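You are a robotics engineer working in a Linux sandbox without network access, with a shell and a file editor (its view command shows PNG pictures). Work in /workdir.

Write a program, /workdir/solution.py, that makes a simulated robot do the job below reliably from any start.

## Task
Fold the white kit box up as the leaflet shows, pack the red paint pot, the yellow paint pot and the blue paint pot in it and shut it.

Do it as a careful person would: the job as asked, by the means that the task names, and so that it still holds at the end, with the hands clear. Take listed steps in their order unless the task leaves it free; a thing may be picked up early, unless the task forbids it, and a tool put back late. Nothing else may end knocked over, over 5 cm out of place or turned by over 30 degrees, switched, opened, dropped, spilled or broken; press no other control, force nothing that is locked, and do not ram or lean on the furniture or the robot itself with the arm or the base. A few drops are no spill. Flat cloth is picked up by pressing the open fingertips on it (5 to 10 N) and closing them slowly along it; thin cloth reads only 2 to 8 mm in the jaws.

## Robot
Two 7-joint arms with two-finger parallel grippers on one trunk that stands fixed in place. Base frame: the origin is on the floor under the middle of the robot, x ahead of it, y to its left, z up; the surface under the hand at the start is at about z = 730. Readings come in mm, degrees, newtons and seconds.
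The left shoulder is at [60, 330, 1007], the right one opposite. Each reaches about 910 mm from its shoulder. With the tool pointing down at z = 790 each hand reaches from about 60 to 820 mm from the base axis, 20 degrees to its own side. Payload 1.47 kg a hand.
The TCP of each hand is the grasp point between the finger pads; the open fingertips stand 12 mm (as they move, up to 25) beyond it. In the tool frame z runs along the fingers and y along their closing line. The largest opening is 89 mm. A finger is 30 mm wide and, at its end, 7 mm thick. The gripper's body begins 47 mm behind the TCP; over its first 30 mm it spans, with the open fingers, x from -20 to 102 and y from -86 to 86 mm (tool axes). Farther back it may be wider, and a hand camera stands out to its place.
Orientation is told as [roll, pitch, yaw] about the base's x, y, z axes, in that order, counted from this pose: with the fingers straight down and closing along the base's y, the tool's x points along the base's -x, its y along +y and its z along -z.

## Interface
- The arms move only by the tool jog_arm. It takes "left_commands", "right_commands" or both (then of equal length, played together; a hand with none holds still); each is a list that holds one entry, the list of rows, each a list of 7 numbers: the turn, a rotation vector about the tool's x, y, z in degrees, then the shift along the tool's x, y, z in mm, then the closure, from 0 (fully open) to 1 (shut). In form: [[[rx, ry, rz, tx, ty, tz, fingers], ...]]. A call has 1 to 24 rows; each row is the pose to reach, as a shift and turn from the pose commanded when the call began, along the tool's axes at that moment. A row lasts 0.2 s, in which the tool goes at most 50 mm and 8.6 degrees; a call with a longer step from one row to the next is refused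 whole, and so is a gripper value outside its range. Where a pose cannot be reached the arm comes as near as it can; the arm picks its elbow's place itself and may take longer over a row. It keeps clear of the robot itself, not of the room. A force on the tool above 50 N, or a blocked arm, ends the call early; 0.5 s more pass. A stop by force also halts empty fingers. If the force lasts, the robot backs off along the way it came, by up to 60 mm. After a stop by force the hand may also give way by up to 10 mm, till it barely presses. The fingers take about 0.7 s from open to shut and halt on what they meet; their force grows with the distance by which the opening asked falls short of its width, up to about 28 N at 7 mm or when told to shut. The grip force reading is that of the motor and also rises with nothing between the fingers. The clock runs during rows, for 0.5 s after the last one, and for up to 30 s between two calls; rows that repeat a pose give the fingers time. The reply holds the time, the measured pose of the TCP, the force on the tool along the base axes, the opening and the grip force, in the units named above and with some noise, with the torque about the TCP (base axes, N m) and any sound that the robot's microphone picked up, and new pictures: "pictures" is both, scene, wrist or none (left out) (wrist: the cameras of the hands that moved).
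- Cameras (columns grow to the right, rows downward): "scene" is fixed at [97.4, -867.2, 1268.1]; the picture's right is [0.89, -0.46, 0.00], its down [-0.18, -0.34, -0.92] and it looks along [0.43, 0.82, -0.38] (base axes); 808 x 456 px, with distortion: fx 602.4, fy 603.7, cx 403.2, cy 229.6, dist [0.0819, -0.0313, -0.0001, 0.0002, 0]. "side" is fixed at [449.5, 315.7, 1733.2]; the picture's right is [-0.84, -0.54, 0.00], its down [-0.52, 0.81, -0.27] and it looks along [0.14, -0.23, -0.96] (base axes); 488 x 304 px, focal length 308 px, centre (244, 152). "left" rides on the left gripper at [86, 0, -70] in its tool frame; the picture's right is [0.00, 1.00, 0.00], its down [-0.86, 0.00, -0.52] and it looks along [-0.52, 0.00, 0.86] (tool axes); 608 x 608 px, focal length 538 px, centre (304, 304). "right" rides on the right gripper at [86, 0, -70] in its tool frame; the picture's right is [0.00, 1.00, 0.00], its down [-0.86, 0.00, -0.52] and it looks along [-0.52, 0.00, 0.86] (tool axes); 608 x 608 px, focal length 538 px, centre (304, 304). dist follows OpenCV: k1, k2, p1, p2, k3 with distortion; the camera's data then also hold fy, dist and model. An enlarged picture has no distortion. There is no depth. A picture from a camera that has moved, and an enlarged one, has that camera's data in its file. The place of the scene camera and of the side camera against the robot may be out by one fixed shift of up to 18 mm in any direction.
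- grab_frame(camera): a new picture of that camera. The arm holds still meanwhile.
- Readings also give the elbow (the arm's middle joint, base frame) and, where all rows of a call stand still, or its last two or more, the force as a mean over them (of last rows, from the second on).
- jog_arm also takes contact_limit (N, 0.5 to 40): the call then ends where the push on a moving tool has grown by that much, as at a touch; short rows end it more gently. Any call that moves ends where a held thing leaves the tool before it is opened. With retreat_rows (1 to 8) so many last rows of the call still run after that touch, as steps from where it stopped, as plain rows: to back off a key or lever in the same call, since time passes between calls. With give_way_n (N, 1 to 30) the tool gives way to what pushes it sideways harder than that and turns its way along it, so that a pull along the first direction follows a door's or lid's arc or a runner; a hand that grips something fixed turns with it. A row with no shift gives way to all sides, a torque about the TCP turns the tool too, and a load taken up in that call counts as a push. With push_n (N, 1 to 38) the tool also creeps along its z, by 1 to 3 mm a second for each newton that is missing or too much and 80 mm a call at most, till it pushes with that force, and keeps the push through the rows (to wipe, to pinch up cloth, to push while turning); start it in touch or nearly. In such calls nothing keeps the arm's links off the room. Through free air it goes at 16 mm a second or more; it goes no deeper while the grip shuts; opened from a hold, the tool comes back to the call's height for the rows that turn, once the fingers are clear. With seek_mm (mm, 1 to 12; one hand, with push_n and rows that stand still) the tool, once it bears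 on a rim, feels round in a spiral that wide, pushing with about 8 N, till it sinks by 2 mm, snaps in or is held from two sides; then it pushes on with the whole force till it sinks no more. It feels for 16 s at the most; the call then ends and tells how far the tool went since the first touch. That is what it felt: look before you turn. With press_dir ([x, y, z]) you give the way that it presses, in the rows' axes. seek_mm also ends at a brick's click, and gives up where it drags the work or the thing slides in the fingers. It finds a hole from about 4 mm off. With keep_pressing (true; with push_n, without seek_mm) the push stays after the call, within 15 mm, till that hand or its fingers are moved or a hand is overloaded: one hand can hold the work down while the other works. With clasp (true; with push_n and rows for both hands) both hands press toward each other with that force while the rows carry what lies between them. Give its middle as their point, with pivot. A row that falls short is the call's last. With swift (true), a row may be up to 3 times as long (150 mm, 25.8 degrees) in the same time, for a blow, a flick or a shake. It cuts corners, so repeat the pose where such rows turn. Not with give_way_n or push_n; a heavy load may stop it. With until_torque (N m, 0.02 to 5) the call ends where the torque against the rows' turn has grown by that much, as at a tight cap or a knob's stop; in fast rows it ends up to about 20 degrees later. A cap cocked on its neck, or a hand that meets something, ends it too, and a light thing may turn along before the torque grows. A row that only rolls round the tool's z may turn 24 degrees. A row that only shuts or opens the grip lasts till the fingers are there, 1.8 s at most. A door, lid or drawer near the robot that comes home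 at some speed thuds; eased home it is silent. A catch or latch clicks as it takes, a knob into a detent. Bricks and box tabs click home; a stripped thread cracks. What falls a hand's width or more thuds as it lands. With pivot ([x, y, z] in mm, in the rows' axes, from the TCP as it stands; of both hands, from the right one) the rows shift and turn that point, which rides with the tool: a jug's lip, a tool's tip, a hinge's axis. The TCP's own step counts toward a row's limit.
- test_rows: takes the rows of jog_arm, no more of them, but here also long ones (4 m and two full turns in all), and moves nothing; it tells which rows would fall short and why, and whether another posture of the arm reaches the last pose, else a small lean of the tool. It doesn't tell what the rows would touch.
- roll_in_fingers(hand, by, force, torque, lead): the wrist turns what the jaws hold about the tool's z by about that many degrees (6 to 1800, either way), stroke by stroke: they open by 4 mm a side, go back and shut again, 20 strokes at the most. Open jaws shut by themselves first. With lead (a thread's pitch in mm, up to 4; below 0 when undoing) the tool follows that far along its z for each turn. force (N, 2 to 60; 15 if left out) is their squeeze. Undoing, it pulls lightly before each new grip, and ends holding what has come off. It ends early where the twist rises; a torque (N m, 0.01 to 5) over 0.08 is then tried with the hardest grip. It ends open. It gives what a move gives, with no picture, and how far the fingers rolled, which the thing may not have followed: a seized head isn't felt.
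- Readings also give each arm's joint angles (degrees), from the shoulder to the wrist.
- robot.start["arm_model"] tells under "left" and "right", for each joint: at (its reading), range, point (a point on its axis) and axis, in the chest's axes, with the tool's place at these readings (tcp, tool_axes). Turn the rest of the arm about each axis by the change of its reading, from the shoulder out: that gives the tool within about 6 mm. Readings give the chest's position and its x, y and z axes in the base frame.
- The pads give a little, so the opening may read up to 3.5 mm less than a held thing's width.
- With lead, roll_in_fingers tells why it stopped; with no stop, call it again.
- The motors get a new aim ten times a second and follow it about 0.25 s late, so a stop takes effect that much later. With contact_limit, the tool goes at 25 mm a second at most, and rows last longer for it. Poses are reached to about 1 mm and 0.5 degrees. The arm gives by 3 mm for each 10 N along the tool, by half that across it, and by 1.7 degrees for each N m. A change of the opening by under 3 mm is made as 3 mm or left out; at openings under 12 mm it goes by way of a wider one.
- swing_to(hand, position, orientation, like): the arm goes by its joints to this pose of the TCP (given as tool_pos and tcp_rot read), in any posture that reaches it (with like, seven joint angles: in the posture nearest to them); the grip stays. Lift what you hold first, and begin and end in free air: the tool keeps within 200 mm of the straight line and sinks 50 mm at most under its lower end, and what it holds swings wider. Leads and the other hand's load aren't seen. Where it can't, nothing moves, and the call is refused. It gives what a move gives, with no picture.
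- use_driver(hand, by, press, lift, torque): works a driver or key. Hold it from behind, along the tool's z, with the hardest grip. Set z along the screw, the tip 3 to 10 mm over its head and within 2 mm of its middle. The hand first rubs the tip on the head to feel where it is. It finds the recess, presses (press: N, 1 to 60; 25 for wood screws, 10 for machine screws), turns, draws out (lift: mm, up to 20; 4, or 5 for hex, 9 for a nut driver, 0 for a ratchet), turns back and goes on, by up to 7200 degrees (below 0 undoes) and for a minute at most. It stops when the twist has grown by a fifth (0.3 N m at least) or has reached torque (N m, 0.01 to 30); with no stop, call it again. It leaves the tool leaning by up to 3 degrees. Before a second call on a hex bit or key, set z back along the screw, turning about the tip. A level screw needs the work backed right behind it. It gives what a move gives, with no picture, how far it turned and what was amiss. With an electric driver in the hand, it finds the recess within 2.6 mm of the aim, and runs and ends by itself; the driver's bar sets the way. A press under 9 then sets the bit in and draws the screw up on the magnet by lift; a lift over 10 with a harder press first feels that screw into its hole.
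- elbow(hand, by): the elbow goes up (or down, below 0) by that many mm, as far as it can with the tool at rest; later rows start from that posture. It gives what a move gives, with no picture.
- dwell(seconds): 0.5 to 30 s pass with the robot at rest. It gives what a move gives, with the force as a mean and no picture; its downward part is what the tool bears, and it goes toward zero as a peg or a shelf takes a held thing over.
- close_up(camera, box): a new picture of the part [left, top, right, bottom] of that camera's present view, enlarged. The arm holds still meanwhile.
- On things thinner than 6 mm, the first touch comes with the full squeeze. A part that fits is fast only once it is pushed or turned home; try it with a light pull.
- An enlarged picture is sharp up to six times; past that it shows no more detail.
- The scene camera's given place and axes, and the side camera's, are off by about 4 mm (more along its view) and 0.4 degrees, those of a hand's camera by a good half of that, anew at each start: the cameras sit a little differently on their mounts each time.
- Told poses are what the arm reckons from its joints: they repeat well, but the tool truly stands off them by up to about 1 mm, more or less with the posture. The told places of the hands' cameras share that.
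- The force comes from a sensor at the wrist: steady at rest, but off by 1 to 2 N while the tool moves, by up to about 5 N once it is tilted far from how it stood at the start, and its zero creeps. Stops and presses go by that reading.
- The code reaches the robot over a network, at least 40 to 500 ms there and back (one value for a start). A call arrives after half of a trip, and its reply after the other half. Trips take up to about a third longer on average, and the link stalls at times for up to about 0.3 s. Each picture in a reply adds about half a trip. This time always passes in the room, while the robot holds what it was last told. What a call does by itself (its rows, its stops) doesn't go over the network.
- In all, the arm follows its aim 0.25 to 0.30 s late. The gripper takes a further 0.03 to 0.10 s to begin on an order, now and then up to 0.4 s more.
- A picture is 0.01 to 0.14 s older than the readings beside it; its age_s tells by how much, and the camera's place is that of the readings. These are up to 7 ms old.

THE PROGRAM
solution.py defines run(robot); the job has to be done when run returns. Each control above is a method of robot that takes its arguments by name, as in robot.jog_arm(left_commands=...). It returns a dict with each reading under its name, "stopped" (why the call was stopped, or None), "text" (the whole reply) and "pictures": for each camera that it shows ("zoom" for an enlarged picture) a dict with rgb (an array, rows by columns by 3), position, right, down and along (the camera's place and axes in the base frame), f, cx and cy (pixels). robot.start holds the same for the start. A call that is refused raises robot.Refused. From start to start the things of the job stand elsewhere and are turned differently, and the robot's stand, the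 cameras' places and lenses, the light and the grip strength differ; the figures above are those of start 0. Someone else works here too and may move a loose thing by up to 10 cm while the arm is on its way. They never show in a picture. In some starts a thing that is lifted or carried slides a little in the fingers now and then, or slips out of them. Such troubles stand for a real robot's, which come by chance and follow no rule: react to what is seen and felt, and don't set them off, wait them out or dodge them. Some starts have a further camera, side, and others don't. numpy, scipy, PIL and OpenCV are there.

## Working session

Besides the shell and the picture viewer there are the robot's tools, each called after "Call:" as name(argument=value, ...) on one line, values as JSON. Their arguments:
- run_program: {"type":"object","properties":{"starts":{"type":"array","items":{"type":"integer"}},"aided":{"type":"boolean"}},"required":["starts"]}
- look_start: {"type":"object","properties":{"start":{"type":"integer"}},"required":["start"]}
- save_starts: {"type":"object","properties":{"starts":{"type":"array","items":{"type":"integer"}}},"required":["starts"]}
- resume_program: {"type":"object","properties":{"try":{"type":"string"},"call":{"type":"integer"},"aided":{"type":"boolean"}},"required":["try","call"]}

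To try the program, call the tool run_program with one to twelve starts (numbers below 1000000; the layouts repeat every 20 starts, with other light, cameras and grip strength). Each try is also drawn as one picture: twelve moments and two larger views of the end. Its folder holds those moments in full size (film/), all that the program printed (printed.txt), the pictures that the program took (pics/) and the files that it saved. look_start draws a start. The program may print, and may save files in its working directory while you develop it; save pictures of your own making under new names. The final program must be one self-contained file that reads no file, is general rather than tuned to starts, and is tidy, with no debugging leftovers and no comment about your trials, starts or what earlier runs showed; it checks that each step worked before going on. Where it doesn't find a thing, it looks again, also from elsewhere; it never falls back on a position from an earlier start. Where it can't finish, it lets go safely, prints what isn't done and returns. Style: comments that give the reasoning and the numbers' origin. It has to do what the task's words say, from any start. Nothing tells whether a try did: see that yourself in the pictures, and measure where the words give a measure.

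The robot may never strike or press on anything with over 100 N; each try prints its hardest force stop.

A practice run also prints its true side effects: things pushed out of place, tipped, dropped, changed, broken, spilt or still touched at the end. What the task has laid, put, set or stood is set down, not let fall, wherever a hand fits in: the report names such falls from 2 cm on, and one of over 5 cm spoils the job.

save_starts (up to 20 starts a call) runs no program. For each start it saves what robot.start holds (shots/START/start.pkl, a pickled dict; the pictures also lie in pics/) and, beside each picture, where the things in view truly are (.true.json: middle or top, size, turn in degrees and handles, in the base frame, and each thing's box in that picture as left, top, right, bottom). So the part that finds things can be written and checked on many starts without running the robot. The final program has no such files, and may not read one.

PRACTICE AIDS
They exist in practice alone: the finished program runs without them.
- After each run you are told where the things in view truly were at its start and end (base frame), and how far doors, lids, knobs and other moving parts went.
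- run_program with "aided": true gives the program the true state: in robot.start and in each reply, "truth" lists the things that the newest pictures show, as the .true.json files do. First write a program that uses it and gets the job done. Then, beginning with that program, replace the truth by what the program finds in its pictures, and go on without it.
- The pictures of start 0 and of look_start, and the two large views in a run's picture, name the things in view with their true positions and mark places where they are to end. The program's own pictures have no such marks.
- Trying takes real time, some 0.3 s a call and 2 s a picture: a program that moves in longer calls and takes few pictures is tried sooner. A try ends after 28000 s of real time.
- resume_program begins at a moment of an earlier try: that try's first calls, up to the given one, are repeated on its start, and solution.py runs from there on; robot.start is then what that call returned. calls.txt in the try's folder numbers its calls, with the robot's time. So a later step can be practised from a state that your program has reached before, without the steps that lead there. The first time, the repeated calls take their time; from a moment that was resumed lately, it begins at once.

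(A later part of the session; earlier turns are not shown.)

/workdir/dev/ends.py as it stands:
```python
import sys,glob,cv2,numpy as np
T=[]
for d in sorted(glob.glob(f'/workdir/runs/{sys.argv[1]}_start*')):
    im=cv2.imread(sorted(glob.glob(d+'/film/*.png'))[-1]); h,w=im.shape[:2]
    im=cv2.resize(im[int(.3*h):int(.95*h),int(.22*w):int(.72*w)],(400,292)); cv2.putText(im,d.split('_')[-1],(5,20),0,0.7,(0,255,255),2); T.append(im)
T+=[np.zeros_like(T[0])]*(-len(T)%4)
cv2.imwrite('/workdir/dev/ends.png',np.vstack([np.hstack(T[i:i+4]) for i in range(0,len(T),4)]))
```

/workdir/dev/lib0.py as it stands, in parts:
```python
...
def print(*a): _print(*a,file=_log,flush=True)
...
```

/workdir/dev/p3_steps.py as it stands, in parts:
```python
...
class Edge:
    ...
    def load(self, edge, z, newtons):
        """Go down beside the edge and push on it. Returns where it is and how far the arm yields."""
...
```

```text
truly, at the end (base frame, mm): white kit box middle [567.0, 29.0, 731.0], turned 1.0 degrees; red paint pot middle [614.0, 56.0, 747.0], turned 174.0 degrees; white kit box inside top [567.0, 30.0, 733.0], turned 1.0 degrees; yellow paint pot middle [518.0, 54.0, 747.0], turned -170.0 degrees; blue paint pot middle [568.0, 4.0, 747.0], turned -8.0 degrees; white kit box left front ear middle [501.0, -56.0, 758.0], turned to 89.6 degrees (shut 90.0, open 0.0); white kit box wall top middle [568.0, -55.0, 785.0], turned to 88.4 degrees (shut 90.0, open 0.0); white kit box front wall middle [568.0, -58.0, 758.0], turned to 89.5 degrees (shut 90.0, open 0.0); white kit box inner wall middle [568.0, -51.0, 759.0], turned to 90.9 degrees (shut 90.0, open 0.0); white kit box lid flap middle [568.0, -47.0, 756.0], turned to 85.4 degrees (shut 90.0, open 0.0); white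 kit box left side middle [470.0, 27.0, 758.0], turned to 89.6 degrees (shut 90.0, open 0.0); white kit box left lid wing middle [476.0, 32.0, 761.0], turned to 93.8 degrees (shut 90.0, open 0.0); white kit box lid middle [567.0, 36.0, 782.0], turned to 94.3 degrees (shut 90.0, open 0.0); white kit box right front ear middle [635.0, -54.0, 758.0], turned to 89.6 degrees (shut 90.0, open 0.0); white kit box left back ear middle [499.0, 111.0, 758.0], turned to 89.5 degrees (shut 90.0, open 0.0); white kit box right lid wing middle [657.0, 34.0, 761.0], turned to 96.3 degrees (shut 90.0, open 0.0)
truly, parts that move: white kit box left side turns from 90 (shut) to 0 (open) degrees: 0 at the start, 0 to 141.8 on the way, 89.6 at the end; white kit box left back ear turns from 90 (shut) to 0 (open) degrees: 0 at the start, -14.8 to 164 on the way, 89.5 at the end; white kit box back wall turns from 90 (shut) to 0 (open) degrees: -0 at the start, -1.4 to 90.4 on the way, 87.7 at the end; white kit box left front ear turns from 90 (shut) to 0 (open) degrees: -0 at the start, -14.8 to 162.2 on the way, 89.6 at the end; white kit box left lid wing turns from 90 (shut) to 0 (open) degrees: 0 at the start, -0.1 to 164.3 on the way, 93.8 at the end; white kit box front wall turns from 90 (shut) to 0 (open) degrees: -0 at the start, -0.1 to 90.7 on the way, 89.5 at the end; white kit box lid turns from 90 (shut) to 0 (open) degrees: -0 at the start, -1.1 to 94.3 on the way, 94.3 at the end; white kit box wall top turns from 90 (shut) to 0 (open) degrees: -0 at the start, -0 to 88.7 on the way, 88.4 at the end
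The box is folded, packed and shut.

start 78: the program ran to its end; ended at 895 s after 407 calls; force stops 0; side effects: none; picture: runs/059_start78/film.png
truly, at the start (base frame, mm): white kit box middle [546.0, 56.0, 731.0], turned -10.0 degrees; red paint pot middle [594.0, -247.0, 744.0], turned 129.0 degrees; white kit box inside top [547.0, 57.0, 733.0], turned -10.0 degrees; yellow paint pot middle [733.0, -272.0, 744.0], turned 36.0 degrees; blue paint pot middle [443.0, -221.0, 744.0], turned 90.0 degrees; white kit box left side middle [425.0, 77.0, 731.0], turned to 0.0 degrees (shut 90.0, open 0.0); white kit box left back ear middle [444.0, 187.0, 731.0], turned to 0.0 degrees (shut 90.0, open 0.0); white kit box back wall middle [566.0, 167.0, 731.0], turned to -0.0 degrees (shut 90.0, open 0.0); white kit box left front ear middle [406.0, -34.0, 731.0], turned to -0.0 degrees (shut 90.0, open 0.0); white kit box front wall middle [527.0, -56.0, 731.0], turned to -0.0 degrees (shut 90.0, open 0.0); white kit box wall top middle [522.0, -85.0, 731.0], turned to -0.0 degrees (shut 90.0, open 0.0); white kit box left lid wing middle [474.0, 296.0, 731.0], turned to 0.0 degrees (shut 90.0, open 0.0); white kit box lid middle [584.0, 274.0, 731.0], turned to 0.0 degrees (shut 90.0, open 0.0); white kit box inner wall middle [517.0, -114.0, 731.0], turned to -0.0 degrees (shut 90.0, open 0.0); white kit box right side middle [668.0, 35.0, 731.0], turned to 0.0 degrees (shut 90.0, open 0.0); white kit box right back ear middle [687.0, 145.0, 731.0], turned to 0.0 degrees (shut 90.0, open 0.0)
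truly, at the end (base frame, mm): white kit box middle [463.0, 29.0, 731.0], turned 1.0 degrees; red paint pot middle [511.0, 58.0, 747.0], turned 133.0 degrees; white kit box inside top [463.0, 31.0, 733.0], turned 1.0 degrees; yellow paint pot middle [414.0, 55.0, 747.0], turned 45.0 degrees; blue paint pot middle [465.0, 6.0, 747.0], turned 88.0 degrees; white kit box left front ear middle [397.0, -55.0, 758.0], turned to 89.6 degrees (shut 90.0, open 0.0); white kit box wall top middle [464.0, -54.0, 785.0], turned to 87.9 degrees (shut 90.0, open 0.0); white kit box front wall middle [464.0, -58.0, 758.0], turned to 89.5 degrees (shut 90.0, open 0.0); white kit box inner wall middle [464.0, -51.0, 759.0], turned to 91.3 degrees (shut 90.0, open 0.0); white kit box lid flap middle [464.0, -46.0, 756.0], turned to 85.2 degrees (shut 90.0, open 0.0); white kit box left side middle [366.0, 28.0, 758.0], turned to 89.7 degrees (shut 90.0, open 0.0); white kit box left lid wing middle [373.0, 32.0, 761.0], turned to 95.8 degrees (shut 90.0, open 0.0); white kit box lid middle [463.0, 36.0, 781.0], turned to 94.5 degrees (shut 90.0, open 0.0); white kit box right front ear middle [531.0, -53.0, 758.0], turned to 89.6 degrees (shut 90.0, open 0.0); white kit box left back ear middle [394.0, 111.0, 758.0], turned to 89.5 degrees (shut 90.0, open 0.0); white kit box right lid wing middle [552.0, 35.0, 761.0], turned to 96.5 degrees (shut 90.0, open 0.0)
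truly, parts that move: white kit box left side turns from 90 (shut) to 0 (open) degrees: 0 at the start, 0 to 144 on the way, 89.7 at the end; white kit box left back ear turns from 90 (shut) to 0 (open) degrees: 0 at the start, -21.5 to 163 on the way, 89.5 at the end; white kit box back wall turns from 90 (shut) to 0 (open) degrees: -0 at the start, -1.7 to 90.5 on the way, 87.8 at the end; white kit box left front ear turns from 90 (shut) to 0 (open) degrees: -0 at the start, -21.5 to 162.1 on the way, 89.6 at the end; white kit box front wall turns from 90 (shut) to 0 (open) degrees: -0 at the start, -0.1 to 90.6 on the way, 89.5 at the end; white kit box wall top turns from 90 (shut) to 0 (open) degrees: -0 at the start, -0 to 88.2 on the way, 87.9 at the end; white kit box left lid wing turns from 90 (shut) to 0 (open) degrees: 0 at the start, -0.1 to 167.1 on the way, 95.8 at the end; white kit box lid turns from 90 (shut) to 0 (open) degrees: 0 at the start, -1 to 94.5 on the way, 94.5 at the end
The box is folded, packed and shut.

start 79: the program ran to its end; ended at 906 s after 429 calls; force stops 0; side effects: none; picture: runs/059_start79/film.png
truly, at the start (base frame, mm): white kit box middle [550.0, 205.0, 731.0], turned -8.0 degrees; red paint pot middle [594.0, -119.0, 744.0], turned -5.0 degrees; white kit box inside top [550.0, 207.0, 733.0], turned -8.0 degrees; yellow paint pot middle [692.0, -222.0, 744.0], turned -132.0 degrees; blue paint pot middle [710.0, -22.0, 744.0], turned 99.0 degrees; white kit box back wall middle [566.0, 317.0, 731.0], turned to -0.0 degrees (shut 90.0, open 0.0); white kit box lid middle [581.0, 424.0, 731.0], turned to 0.0 degrees (shut 90.0, open 0.0); white kit box right back ear middle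 [688.0, 299.0, 731.0], turned to 0.0 degrees (shut 90.0, open 0.0); white kit box left back ear middle [444.0, 334.0, 731.0], turned to 0.0 degrees (shut 90.0, open 0.0); white kit box right lid wing middle [693.0, 412.0, 731.0], turned to 0.0 degrees (shut 90.0, open 0.0); white kit box right side middle [672.0, 188.0, 731.0], turned to 0.0 degrees (shut 90.0, open 0.0); white kit box left lid wing middle [470.0, 443.0, 731.0], turned to 0.0 degrees (shut 90.0, open 0.0); white kit box left side middle [428.0, 223.0, 731.0], turned to 0.0 degrees (shut 90.0, open 0.0); white kit box lid flap middle [596.0, 527.0, 731.0], turned to 0.0 degrees (shut 90.0, open 0.0); white kit box inner wall middle [525.0, 34.0, 731.0], turned to -0.0 degrees (shut 90.0, open 0.0); white kit box front wall middle [534.0, 93.0, 731.0], turned to -0.0 degrees (shut 90.0, open 0.0)
truly, at the end (base frame, mm): white kit box middle [517.0, 29.0, 731.0], turned 1.0 degrees; red paint pot middle [564.0, 59.0, 747.0], turned -13.0 degrees; white kit box inside top [517.0, 30.0, 733.0], turned 1.0 degrees; yellow paint pot middle [469.0, 57.0, 747.0], turned -128.0 degrees; blue paint pot middle [516.0, 5.0, 747.0], turned 87.0 degrees; white kit box left front ear middle [451.0, -56.0, 758.0], turned to 89.6 degrees (shut 90.0, open 0.0); white kit box wall top middle [519.0, -55.0, 785.0], turned to 88.6 degrees (shut 90.0, open 0.0); white kit box front wall middle [519.0, -58.0, 758.0], turned to 89.5 degrees (shut 90.0, open 0.0); white kit box inner wall middle [519.0, -51.0, 759.0], turned to 90.7 degrees (shut 90.0, open 0.0); white kit box lid flap middle [519.0, -46.0, 756.0], turned to 85.2 degrees (shut 90.0, open 0.0); white kit box left side middle [420.0, 27.0, 758.0], turned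 to 89.7 degrees (shut 90.0, open 0.0); white kit box left lid wing middle [427.0, 31.0, 760.0], turned to 94.9 degrees (shut 90.0, open 0.0); white kit box lid middle [517.0, 36.0, 781.0], turned to 94.6 degrees (shut 90.0, open 0.0); white kit box right front ear middle [586.0, -53.0, 758.0], turned to 89.6 degrees (shut 90.0, open 0.0); white kit box left back ear middle [448.0, 111.0, 758.0], turned to 89.5 degrees (shut 90.0, open 0.0); white kit box right lid wing middle [607.0, 35.0, 761.0], turned to 95.5 degrees (shut 90.0, open 0.0)
truly, parts that move: white kit box back wall turns from 90 (shut) to 0 (open) degrees: -0 at the start, -1.4 to 90.5 on the way, 87.8 at the end; white kit box lid turns from 90 (shut) to 0 (open) degrees: 0 at the start, -1 to 94.6 on the way, 94.6 at the end; white kit box right back ear turns from 90 (shut) to 0 (open) degrees: 0 at the start, -14.3 to 164.5 on the way, 89.5 at the end; white kit box left back ear turns from 90 (shut) to 0 (open) degrees: 0 at the start, -20.7 to 162 on the way, 89.5 at the end; white kit box right lid wing turns from 90 (shut) to 0 (open) degrees: 0 at the start, 0 to 167.1 on the way, 95.5 at the end; white kit box right side turns from 90 (shut) to 0 (open) degrees: 0 at the start, 0 to 141.6 on the way, 89.7 at the end; white kit box left lid wing turns from 90 (shut) to 0 (open) degrees: 0 at the start, -0.1 to 165.9 on the way, 94.9 at the end; white kit box left side turns from 90 (shut) to 0 (open) degrees: 0 at the start, 0 to 143.7 on the way, 89.7 at the end
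The box is folded, packed and shut.

start 82: the program ran to its end; ended at 1067 s after 468 calls; force stops 1, the hardest at 50 N; side effects: none; picture: runs/059_start82/film.png
truly, at the start (base frame, mm): white kit box middle [459.0, 167.0, 731.0], turned -9.0 degrees; red paint pot middle [435.0, -197.0, 744.0], turned -122.0 degrees; white kit box inside top [459.0, 169.0, 733.0], turned -9.0 degrees; yellow paint pot middle [438.0, -99.0, 744.0], turned 18.0 degrees; blue paint pot middle [522.0, -193.0, 744.0], turned 121.0 degrees; white kit box right side middle [581.0, 149.0, 731.0], turned to 0.0 degrees (shut 90.0, open 0.0); white kit box back wall middle [476.0, 279.0, 731.0], turned to -0.0 degrees (shut 90.0, open 0.0); white kit box front wall middle [442.0, 55.0, 731.0], turned to -0.0 degrees (shut 90.0, open 0.0); white kit box right back ear middle [598.0, 260.0, 731.0], turned to 0.0 degrees (shut 90.0, open 0.0); white kit box right front ear middle [564.0, 37.0, 731.0], turned to -0.0 degrees (shut 90.0, open 0.0); white kit box wall top middle [438.0, 26.0, 731.0], turned to -0.0 degrees (shut 90.0, open 0.0); white kit box left side middle [337.0, 186.0, 731.0], turned to 0.0 degrees (shut 90.0, open 0.0); kit box leaflet middle [746.0, 268.0, 863.0], turned -92.0 degrees; white kit box inner wall middle [433.0, -3.0, 731.0], turned to -0.0 degrees (shut 90.0, open 0.0); white kit box left back ear middle [354.0, 297.0, 731.0], turned to 0.0 degrees (shut 90.0, open 0.0); white kit box left front ear middle [321.0, 74.0, 731.0], turned to -0.0 degrees (shut 90.0, open 0.0)
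truly, at the end (base frame, mm): white kit box middle [428.0, 27.0, 731.0], turned 1.0 degrees; red paint pot middle [475.0, 55.0, 747.0], turned -130.0 degrees; white kit box inside top [428.0, 29.0, 733.0], turned 1.0 degrees; yellow paint pot middle [379.0, 53.0, 747.0], turned 10.0 degrees; blue paint pot middle [429.0, 2.0, 747.0], turned 118.0 degrees; white kit box left front ear middle [362.0, -57.0, 758.0], turned to 89.6 degrees (shut 90.0, open 0.0); white kit box wall top middle [429.0, -56.0, 785.0], turned to 87.9 degrees (shut 90.0, open 0.0); white kit box front wall middle [429.0, -60.0, 758.0], turned to 89.5 degrees (shut 90.0, open 0.0); white kit box inner wall middle [429.0, -53.0, 759.0], turned to 91.4 degrees (shut 90.0, open 0.0); white kit box lid flap middle [429.0, -48.0, 757.0], turned to 85.4 degrees (shut 90.0, open 0.0); white kit box left side middle [332.0, 26.0, 758.0], turned to 89.6 degrees (shut 90.0, open 0.0); white kit box left lid wing middle [338.0, 31.0, 761.0], turned to 94.9 degrees (shut 90.0, open 0.0); white kit box lid middle [428.0, 34.0, 782.0], turned to 94.3 degrees (shut 90.0, open 0.0); white kit box right front ear middle [496.0, -56.0, 758.0], turned to 89.6 degrees (shut 90.0, open 0.0); white kit box left back ear middle [360.0, 110.0, 758.0], turned to 89.5 degrees (shut 90.0, open 0.0); white kit box right lid wing middle [518.0, 32.0, 761.0], turned to 97.1 degrees (shut 90.0, open 0.0)
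truly, parts that move: white kit box right side turns from 90 (shut) to 0 (open) degrees: 0 at the start, 0 to 142 on the way, 89.6 at the end; white kit box back wall turns from 90 (shut) to 0 (open) degrees: -0 at the start, -1.4 to 90.5 on the way, 87.7 at the end; white kit box front wall turns from 90 (shut) to 0 (open) degrees: -0 at the start, -0.1 to 90.5 on the way, 89.5 at the end; white kit box right back ear turns from 90 (shut) to 0 (open) degrees: 0 at the start, -15.5 to 164.3 on the way, 89.5 at the end; white kit box right front ear turns from 90 (shut) to 0 (open) degrees: -0 at the start, -15.7 to 162.5 on the way, 89.6 at the end; white kit box wall top turns from 90 (shut) to 0 (open) degrees: -0 at the start, -0 to 88.6 on the way, 87.9 at the end; white kit box left side turns from 90 (shut) to 0 (open) degrees: 0 at the start, 0 to 144 on the way, 89.6 at the end; white kit box inner wall turns from 90 (shut) to 0 (open) degrees: -0 at the start, -0 to 123.3 on the way, 91.4 at the end
Could not fold up the near wing: the left arm stopped: stopped in row 4 (left hand): the force on the tool passed its limit at 50 N (the readings are from after the stop); the commanded pose is now the measured one.
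The box is folded, packed and shut.

start 88: the program ran to its end; ended at 911 s after 423 calls; force stops 0; side effects: none; picture: runs/059_start88/film.png
truly, at the start (base frame, mm): white kit box middle [495.0, 72.0, 731.0], turned -3.0 degrees; red paint pot middle [639.0, -172.0, 744.0], turned -26.0 degrees; white kit box inside top [495.0, 74.0, 733.0], turned -3.0 degrees; yellow paint pot middle [330.0, -146.0, 744.0], turned 1.0 degrees; blue paint pot middle [493.0, -189.0, 744.0], turned 90.0 degrees; white kit box inner wall middle [487.0, -100.0, 731.0], turned to -0.0 degrees (shut 90.0, open 0.0); white kit box back wall middle [500.0, 186.0, 731.0], turned to -0.0 degrees (shut 90.0, open 0.0); white kit box left side middle [372.0, 78.0, 731.0], turned to 0.0 degrees (shut 90.0, open 0.0); white kit box left back ear middle [377.0, 190.0, 731.0], turned to 0.0 degrees (shut 90.0, open 0.0); white kit box wall top middle [488.0, -71.0, 731.0], turned to -0.0 degrees (shut 90.0, open 0.0); white kit box front wall middle [490.0, -41.0, 731.0], turned to -0.0 degrees (shut 90.0, open 0.0); white kit box left front ear middle [367.0, -35.0, 731.0], turned to -0.0 degrees (shut 90.0, open 0.0); white kit box right side middle [618.0, 67.0, 731.0], turned to -0.0 degrees (shut 90.0, open 0.0); white kit box lid middle [504.0, 293.0, 731.0], turned to 0.0 degrees (shut 90.0, open 0.0); white kit box right back ear middle [623.0, 179.0, 731.0], turned to 0.0 degrees (shut 90.0, open 0.0); white kit box left lid wing middle [392.0, 302.0, 731.0], turned to 0.0 degrees (shut 90.0, open 0.0)
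truly, at the end (base frame, mm): white kit box middle [429.0, 28.0, 731.0], turned 0.0 degrees; red paint pot middle [476.0, 58.0, 747.0], turned -29.0 degrees; white kit box inside top [429.0, 30.0, 733.0], turned 0.0 degrees; yellow paint pot middle [383.0, 56.0, 747.0], turned -9.0 degrees; blue paint pot middle [431.0, 5.0, 747.0], turned 84.0 degrees; white kit box left front ear middle [361.0, -55.0, 758.0], turned to 89.6 degrees (shut 90.0, open 0.0); white kit box wall top middle [429.0, -56.0, 785.0], turned to 87.8 degrees (shut 90.0, open 0.0); white kit box front wall middle [429.0, -59.0, 758.0], turned to 89.5 degrees (shut 90.0, open 0.0); white kit box inner wall middle [429.0, -52.0, 759.0], turned to 91.5 degrees (shut 90.0, open 0.0); white kit box lid flap middle [429.0, -47.0, 756.0], turned to 85.2 degrees (shut 90.0, open 0.0); white kit box left side middle [332.0, 28.0, 758.0], turned to 89.7 degrees (shut 90.0, open 0.0); white kit box left lid wing middle [339.0, 33.0, 761.0], turned to 95.3 degrees (shut 90.0, open 0.0); white kit box lid middle [429.0, 35.0, 781.0], turned to 94.5 degrees (shut 90.0, open 0.0); white kit box right front ear middle [496.0, -55.0, 758.0], turned to 89.6 degrees (shut 90.0, open 0.0); white kit box left back ear middle [362.0, 112.0, 758.0], turned to 89.5 degrees (shut 90.0, open 0.0); white kit box right lid wing middle [519.0, 32.0, 761.0], turned to 95.6 degrees (shut 90.0, open 0.0)
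truly, parts that move: white kit box inner wall turns from 90 (shut) to 0 (open) degrees: -0 at the start, -0 to 122.4 on the way, 91.5 at the end; white kit box back wall turns from 90 (shut) to 0 (open) degrees: -0 at the start, -1.6 to 90.5 on the way, 87.8 at the end; white kit box left side turns from 90 (shut) to 0 (open) degrees: 0 at the start, 0 to 143.2 on the way, 89.7 at the end; white kit box left back ear turns from 90 (shut) to 0 (open) degrees: 0 at the start, -19.3 to 163.5 on the way, 89.5 at the end; white kit box wall top turns from 90 (shut) to 0 (open) degrees: -0 at the start, -0 to 88.4 on the way, 87.8 at the end; white kit box front wall turns from 90 (shut) to 0 (open) degrees: -0 at the start, -0.1 to 90.8 on the way, 89.5 at the end; white kit box left front ear turns from 90 (shut) to 0 (open) degrees: -0 at the start, -19.4 to 162.6 on the way, 89.6 at the end; white kit box right side turns from 90 (shut) to 0 (open) degrees: -0 at the start, -0 to 141.2 on the way, 89.7 at the end
The box is folded, packed and shut.

start 96: the program ran to its end; ended at 892 s after 431 calls; force stops 0; side effects: none; picture: runs/059_start96/film.png
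truly, at the start (base frame, mm): white kit box middle [511.0, 281.0, 731.0], turned 168.0 degrees; red paint pot middle [507.0, -151.0, 744.0], turned 13.0 degrees; white kit box inside top [510.0, 279.0, 733.0], turned 168.0 degrees; yellow paint pot middle [613.0, -135.0, 744.0], turned -135.0 degrees; blue paint pot middle [705.0, -179.0, 744.0], turned -50.0 degrees; white kit box back wall middle [487.0, 170.0, 731.0], turned to -0.0 degrees (shut 90.0, open 0.0); white kit box right side middle [390.0, 306.0, 731.0], turned to 0.0 degrees (shut 90.0, open 0.0); white kit box right back ear middle [367.0, 196.0, 731.0], turned to 0.0 degrees (shut 90.0, open 0.0); white kit box front wall middle [534.0, 391.0, 731.0], turned to -0.0 degrees (shut 90.0, open 0.0); white kit box left side middle [631.0, 255.0, 731.0], turned to 0.0 degrees (shut 90.0, open 0.0); white kit box lid flap middle [444.0, -37.0, 731.0], turned to 0.0 degrees (shut 90.0, open 0.0); white kit box left back ear middle [608.0, 145.0, 731.0], turned to 0.0 degrees (shut 90.0, open 0.0); white kit box wall top middle [540.0, 421.0, 731.0], turned to -0.0 degrees (shut 90.0, open 0.0); white kit box right front ear middle [414.0, 416.0, 731.0], turned to -0.0 degrees (shut 90.0, open 0.0); white kit box lid middle [465.0, 64.0, 731.0], turned to -0.0 degrees (shut 90.0, open 0.0); white kit box left front ear middle [654.0, 365.0, 731.0], turned to -0.0 degrees (shut 90.0, open 0.0)
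truly, at the end (base frame, mm): white kit box middle [456.0, 184.0, 731.0], turned 180.0 degrees; red paint pot middle [505.0, 157.0, 747.0], turned 4.0 degrees; white kit box inside top [456.0, 183.0, 733.0], turned 180.0 degrees; yellow paint pot middle [411.0, 157.0, 747.0], turned -129.0 degrees; blue paint pot middle [458.0, 207.0, 747.0], turned -51.0 degrees; white kit box right front ear middle [389.0, 268.0, 758.0], turned to 89.6 degrees (shut 90.0, open 0.0); white kit box wall top middle [456.0, 268.0, 785.0], turned to 87.9 degrees (shut 90.0, open 0.0); white kit box front wall middle [456.0, 271.0, 758.0], turned to 89.5 degrees (shut 90.0, open 0.0); white kit box inner wall middle [456.0, 264.0, 759.0], turned to 91.3 degrees (shut 90.0, open 0.0); white kit box lid flap middle [456.0, 260.0, 756.0], turned to 85.2 degrees (shut 90.0, open 0.0); white kit box right side middle [360.0, 184.0, 758.0], turned to 89.7 degrees (shut 90.0, open 0.0); white kit box right lid wing middle [367.0, 180.0, 761.0], turned to 96.1 degrees (shut 90.0, open 0.0); white kit box lid middle [456.0, 177.0, 781.0], turned to 94.5 degrees (shut 90.0, open 0.0); white kit box left front ear middle [524.0, 268.0, 758.0], turned to 89.6 degrees (shut 90.0, open 0.0); white kit box left lid wing middle [546.0, 180.0, 761.0], turned to 95.9 degrees (shut 90.0, open 0.0); white kit box back wall middle [456.0, 97.0, 758.0], turned to 87.8 degrees (shut 90.0, open 0.0)
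truly, parts that move: white kit box back wall turns from 90 (shut) to 0 (open) degrees: -0 at the start, -0.9 to 90.5 on the way, 87.8 at the end; white kit box right side turns from 90 (shut) to 0 (open) degrees: 0 at the start, 0 to 144 on the way, 89.7 at the end; white kit box right back ear turns from 90 (shut) to 0 (open) degrees: 0 at the start, -21.6 to 161.9 on the way, 89.5 at the end; white kit box front wall turns from 90 (shut) to 0 (open) degrees: -0 at the start, -0.1 to 90.6 on the way, 89.5 at the end; white kit box left side turns from 90 (shut) to 0 (open) degrees: 0 at the start, 0 to 140.5 on the way, 89.7 at the end; white kit box lid flap turns from 90 (shut) to 0 (open) degrees: 0 at the start, 0 to 102.2 on the way, 85.2 at the end; white kit box left back ear turns from 90 (shut) to 0 (open) degrees: 0 at the start, -12.1 to 164.3 on the way, 89.5 at the end; white kit box wall top turns from 90 (shut) to 0 (open) degrees: -0 at the start, -0 to 89.6 on the way, 87.9 at the end
Could not clear the way: the fingers have missed the yellow pot.
The box is folded, packed and shut.

start 116: the program ran to its end; ended at 939 s after 421 calls; force stops 0; side effects: none; picture: runs/059_start116/film.png
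truly, at the start (base frame, mm): white kit box middle [511.0, 281.0, 731.0], turned 168.0 degrees; red paint pot middle [507.0, -151.0, 744.0], turned 13.0 degrees; white kit box inside top [510.0, 279.0, 733.0], turned 168.0 degrees; yellow paint pot middle [613.0, -135.0, 744.0], turned -135.0 degrees; blue paint pot middle [705.0, -179.0, 744.0], turned -50.0 degrees; white kit box lid flap middle [444.0, -37.0, 731.0], turned to 0.0 degrees (shut 90.0, open 0.0); white kit box right back ear middle [367.0, 196.0, 731.0], turned to 0.0 degrees (shut 90.0, open 0.0); white kit box right side middle [390.0, 306.0, 731.0], turned to 0.0 degrees (shut 90.0, open 0.0); white kit box back wall middle [487.0, 170.0, 731.0], turned to -0.0 degrees (shut 90.0, open 0.0); white kit box lid middle [465.0, 64.0, 731.0], turned to -0.0 degrees (shut 90.0, open 0.0); white kit box left lid wing middle [575.0, 38.0, 731.0], turned to 0.0 degrees (shut 90.0, open 0.0); white kit box right lid wing middle [354.0, 84.0, 731.0], turned to 0.0 degrees (shut 90.0, open 0.0); white kit box right front ear middle [414.0, 416.0, 731.0], turned to -0.0 degrees (shut 90.0, open 0.0); white kit box front wall middle [534.0, 391.0, 731.0], turned to -0.0 degrees (shut 90.0, open 0.0); white kit box left back ear middle [608.0, 145.0, 731.0], turned to 0.0 degrees (shut 90.0, open 0.0); white kit box wall top middle [540.0, 421.0, 731.0], turned to -0.0 degrees (shut 90.0, open 0.0)
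truly, at the end (base frame, mm): white kit box middle [460.0, 186.0, 731.0], turned -180.0 degrees; red paint pot middle [505.0, 157.0, 747.0], turned 5.0 degrees; white kit box inside top [460.0, 184.0, 733.0], turned -180.0 degrees; yellow paint pot middle [410.0, 157.0, 747.0], turned -145.0 degrees; blue paint pot middle [461.0, 208.0, 747.0], turned -50.0 degrees; white kit box right front ear middle [393.0, 269.0, 758.0], turned to 89.6 degrees (shut 90.0, open 0.0); white kit box wall top middle [460.0, 269.0, 785.0], turned to 88.5 degrees (shut 90.0, open 0.0); white kit box front wall middle [460.0, 272.0, 758.0], turned to 89.5 degrees (shut 90.0, open 0.0); white kit box inner wall middle [460.0, 265.0, 759.0], turned to 90.8 degrees (shut 90.0, open 0.0); white kit box lid flap middle [460.0, 261.0, 756.0], turned to 85.2 degrees (shut 90.0, open 0.0); white kit box right side middle [364.0, 185.0, 758.0], turned to 89.7 degrees (shut 90.0, open 0.0); white kit box right lid wing middle [370.0, 181.0, 760.0], turned to 94.1 degrees (shut 90.0, open 0.0); white kit box lid middle [460.0, 179.0, 781.0], turned to 94.6 degrees (shut 90.0, open 0.0); white kit box left front ear middle [527.0, 269.0, 758.0], turned to 89.6 degrees (shut 90.0, open 0.0); white kit box right back ear middle [393.0, 102.0, 758.0], turned to 89.5 degrees (shut 90.0, open 0.0); white kit box left lid wing middle [550.0, 181.0, 761.0], turned to 95.7 degrees (shut 90.0, open 0.0)
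truly, parts that move: white kit box lid flap turns from 90 (shut) to 0 (open) degrees: 0 at the start, 0 to 100.8 on the way, 85.2 at the end; white kit box right back ear turns from 90 (shut) to 0 (open) degrees: 0 at the start, -18.3 to 164.4 on the way, 89.5 at the end; white kit box right side turns from 90 (shut) to 0 (open) degrees: 0 at the start, 0 to 142.8 on the way, 89.7 at the end; white kit box back wall turns from 90 (shut) to 0 (open) degrees: -0 at the start, -1.2 to 90.4 on the way, 87.8 at the end; white kit box lid turns from 90 (shut) to 0 (open) degrees: -0 at the start, -0.8 to 94.6 on the way, 94.6 at the end; white kit box left lid wing turns from 90 (shut) to 0 (open) degrees: 0 at the start, 0 to 167.1 on the way, 95.7 at the end; white kit box right lid wing turns from 90 (shut) to 0 (open) degrees: 0 at the start, 0 to 164 on the way, 94.1 at the end; white kit box right front ear turns from 90 (shut) to 0 (open) degrees: -0 at the start, -18.3 to 164 on the way, 89.6 at the end
Could not clear the way: the fingers have met something over the yellow pot.
The box is folded, packed and shut.
```

```bash
cd /workdir && python3 dev/ends.py 059 && cp solution.py dev/fallback_059.py && for s in 74 82 116 96; do echo == $s; grep -n -i -E "stop|left the|force|thud" runs/059_start$s/calls.txt | cut -c1-200 | head -12; done; head -5 runs/059_start82/calls.txt; ls runs/059_start74/pics | wc -l; ls runs/059_start116/pics | head -30
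```

```text
== 74
== 82
== 116
== 96
1 2.0 s swing_to
2 4.5 s swing_to
3 6.1 s jog_arm
4 6.4 s grab_frame
5 8.3 s jog_arm
140
000_left.json
000_left.png
000_right.json
000_right.png
000_scene.json
000_scene.png
000_side.json
000_side.png
005_left.json
005_left.png
007_right.json
007_right.png
010_left.json
010_left.png
012_left.json
012_left.png
015_left.json
015_left.png
018_right.json
018_right.png
020_right.json
020_right.png
024_right.json
024_right.png
025_right.json
025_right.png
026_left.json
026_left.png
027_right.json
027_right.png
```

View /workdir/dev/ends.png

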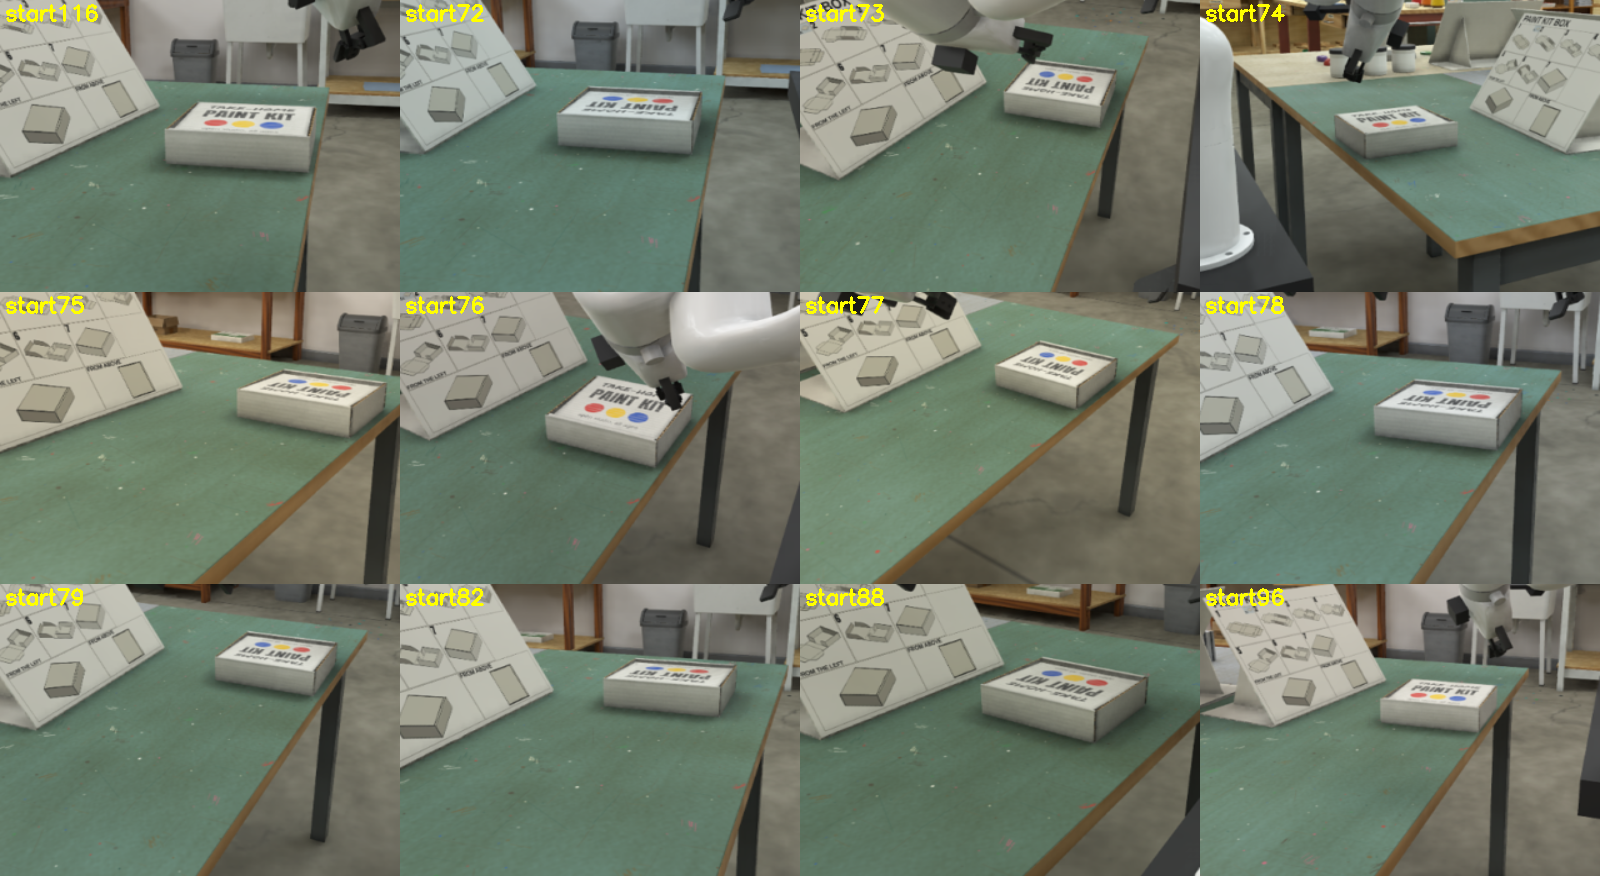

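```bash
cd /workdir && python3 -c "import json;print(list(json.load(open('runs/059_start116/pics/025_right.json')).keys()))"; cat > dev/t19.py <<'E'
import glob,json,cv2,numpy as np,os
for run,col in (('058_start61','red'),('058_start64','red'),('058_start67','red'),('059_start96','yellow'),('059_start116','yellow'),('059_start74','red')):
    out=[]; last=None
    for p in sorted(glob.glob(f'/workdir/runs/{run}/pics/*_right.png'))[1:]:
        d=json.load(open(p[:-3]+'json')); b,g,r=cv2.split(cv2.GaussianBlur(cv2.imread(p).astype(np.float32),(0,0),1)+8)
        m=((r>1.4*g)&(r>1.35*b)&(g<1.25*b)) if col=='red' else ((r>1.8*b)&(g>1.7*b)&(r<1.45*g))
        n,_,st,c=cv2.connectedComponentsWithStats(m.astype(np.uint8))
        if n<2: continue
        k=1+st[1:,4].argmax()
        if st[k,4]<500 or st[k,0]<2 or st[k,1]<2 or st[k,0]+st[k,2]>605 or st[k,1]+st[k,3]>605: continue
        ray=(c[k][0]-304)/538*np.array(d['right'])+(c[k][1]-304)/538*np.array(d['down'])+d['along']; P=np.array(d['position']); q=(P+ray*(755-P[2])/ray[2])[:2]
        e=f"{os.path.basename(p)[:3]}:({q[0]:.0f},{q[1]:.0f})"
        if last is None or np.linalg.norm(q-last[0])>7: out.append((last[1]+' -> ' if last else '')+e)
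        last=(q,e)
    print(run,col,' | '.join(out[:5]))
E
python3 dev/t19.py
```

```text
['position', 'right', 'down', 'along', 'f', 'cx', 'cy', 'age_s']
058_start61 red 007:(509,-107) | 029:(506,-103) -> 040:(598,-135) | 373:(595,-131) -> 386:(476,58) | 417:(476,58) -> 478:(405,13)
058_start64 red 007:(568,-282) | 366:(566,-282) -> 376:(511,-351) | 378:(510,-350) -> 392:(563,59) | 423:(563,60) -> 483:(490,16)
058_start67 red 007:(443,-103) | 030:(443,-99) -> 048:(444,-169) | 377:(444,-165) -> 387:(406,-237) | 387:(406,-237) -> 401:(516,57) | 432:(515,57) -> 493:(443,12)
059_start96 yellow 007:(610,-134) | 049:(610,-138) -> 060:(610,-233) | 396:(610,-237) -> 409:(412,159)
059_start116 yellow 007:(611,-137) | 051:(614,-136) -> 061:(623,-201) | 388:(626,-199) -> 401:(414,160)
059_start74 red 007:(532,-326) | 357:(526,-327) -> 369:(515,-182) | 369:(515,-182) -> 371:(508,-186) | 371:(508,-186) -> 385:(511,60) | 416:(513,62) -> 476:(440,21)
```

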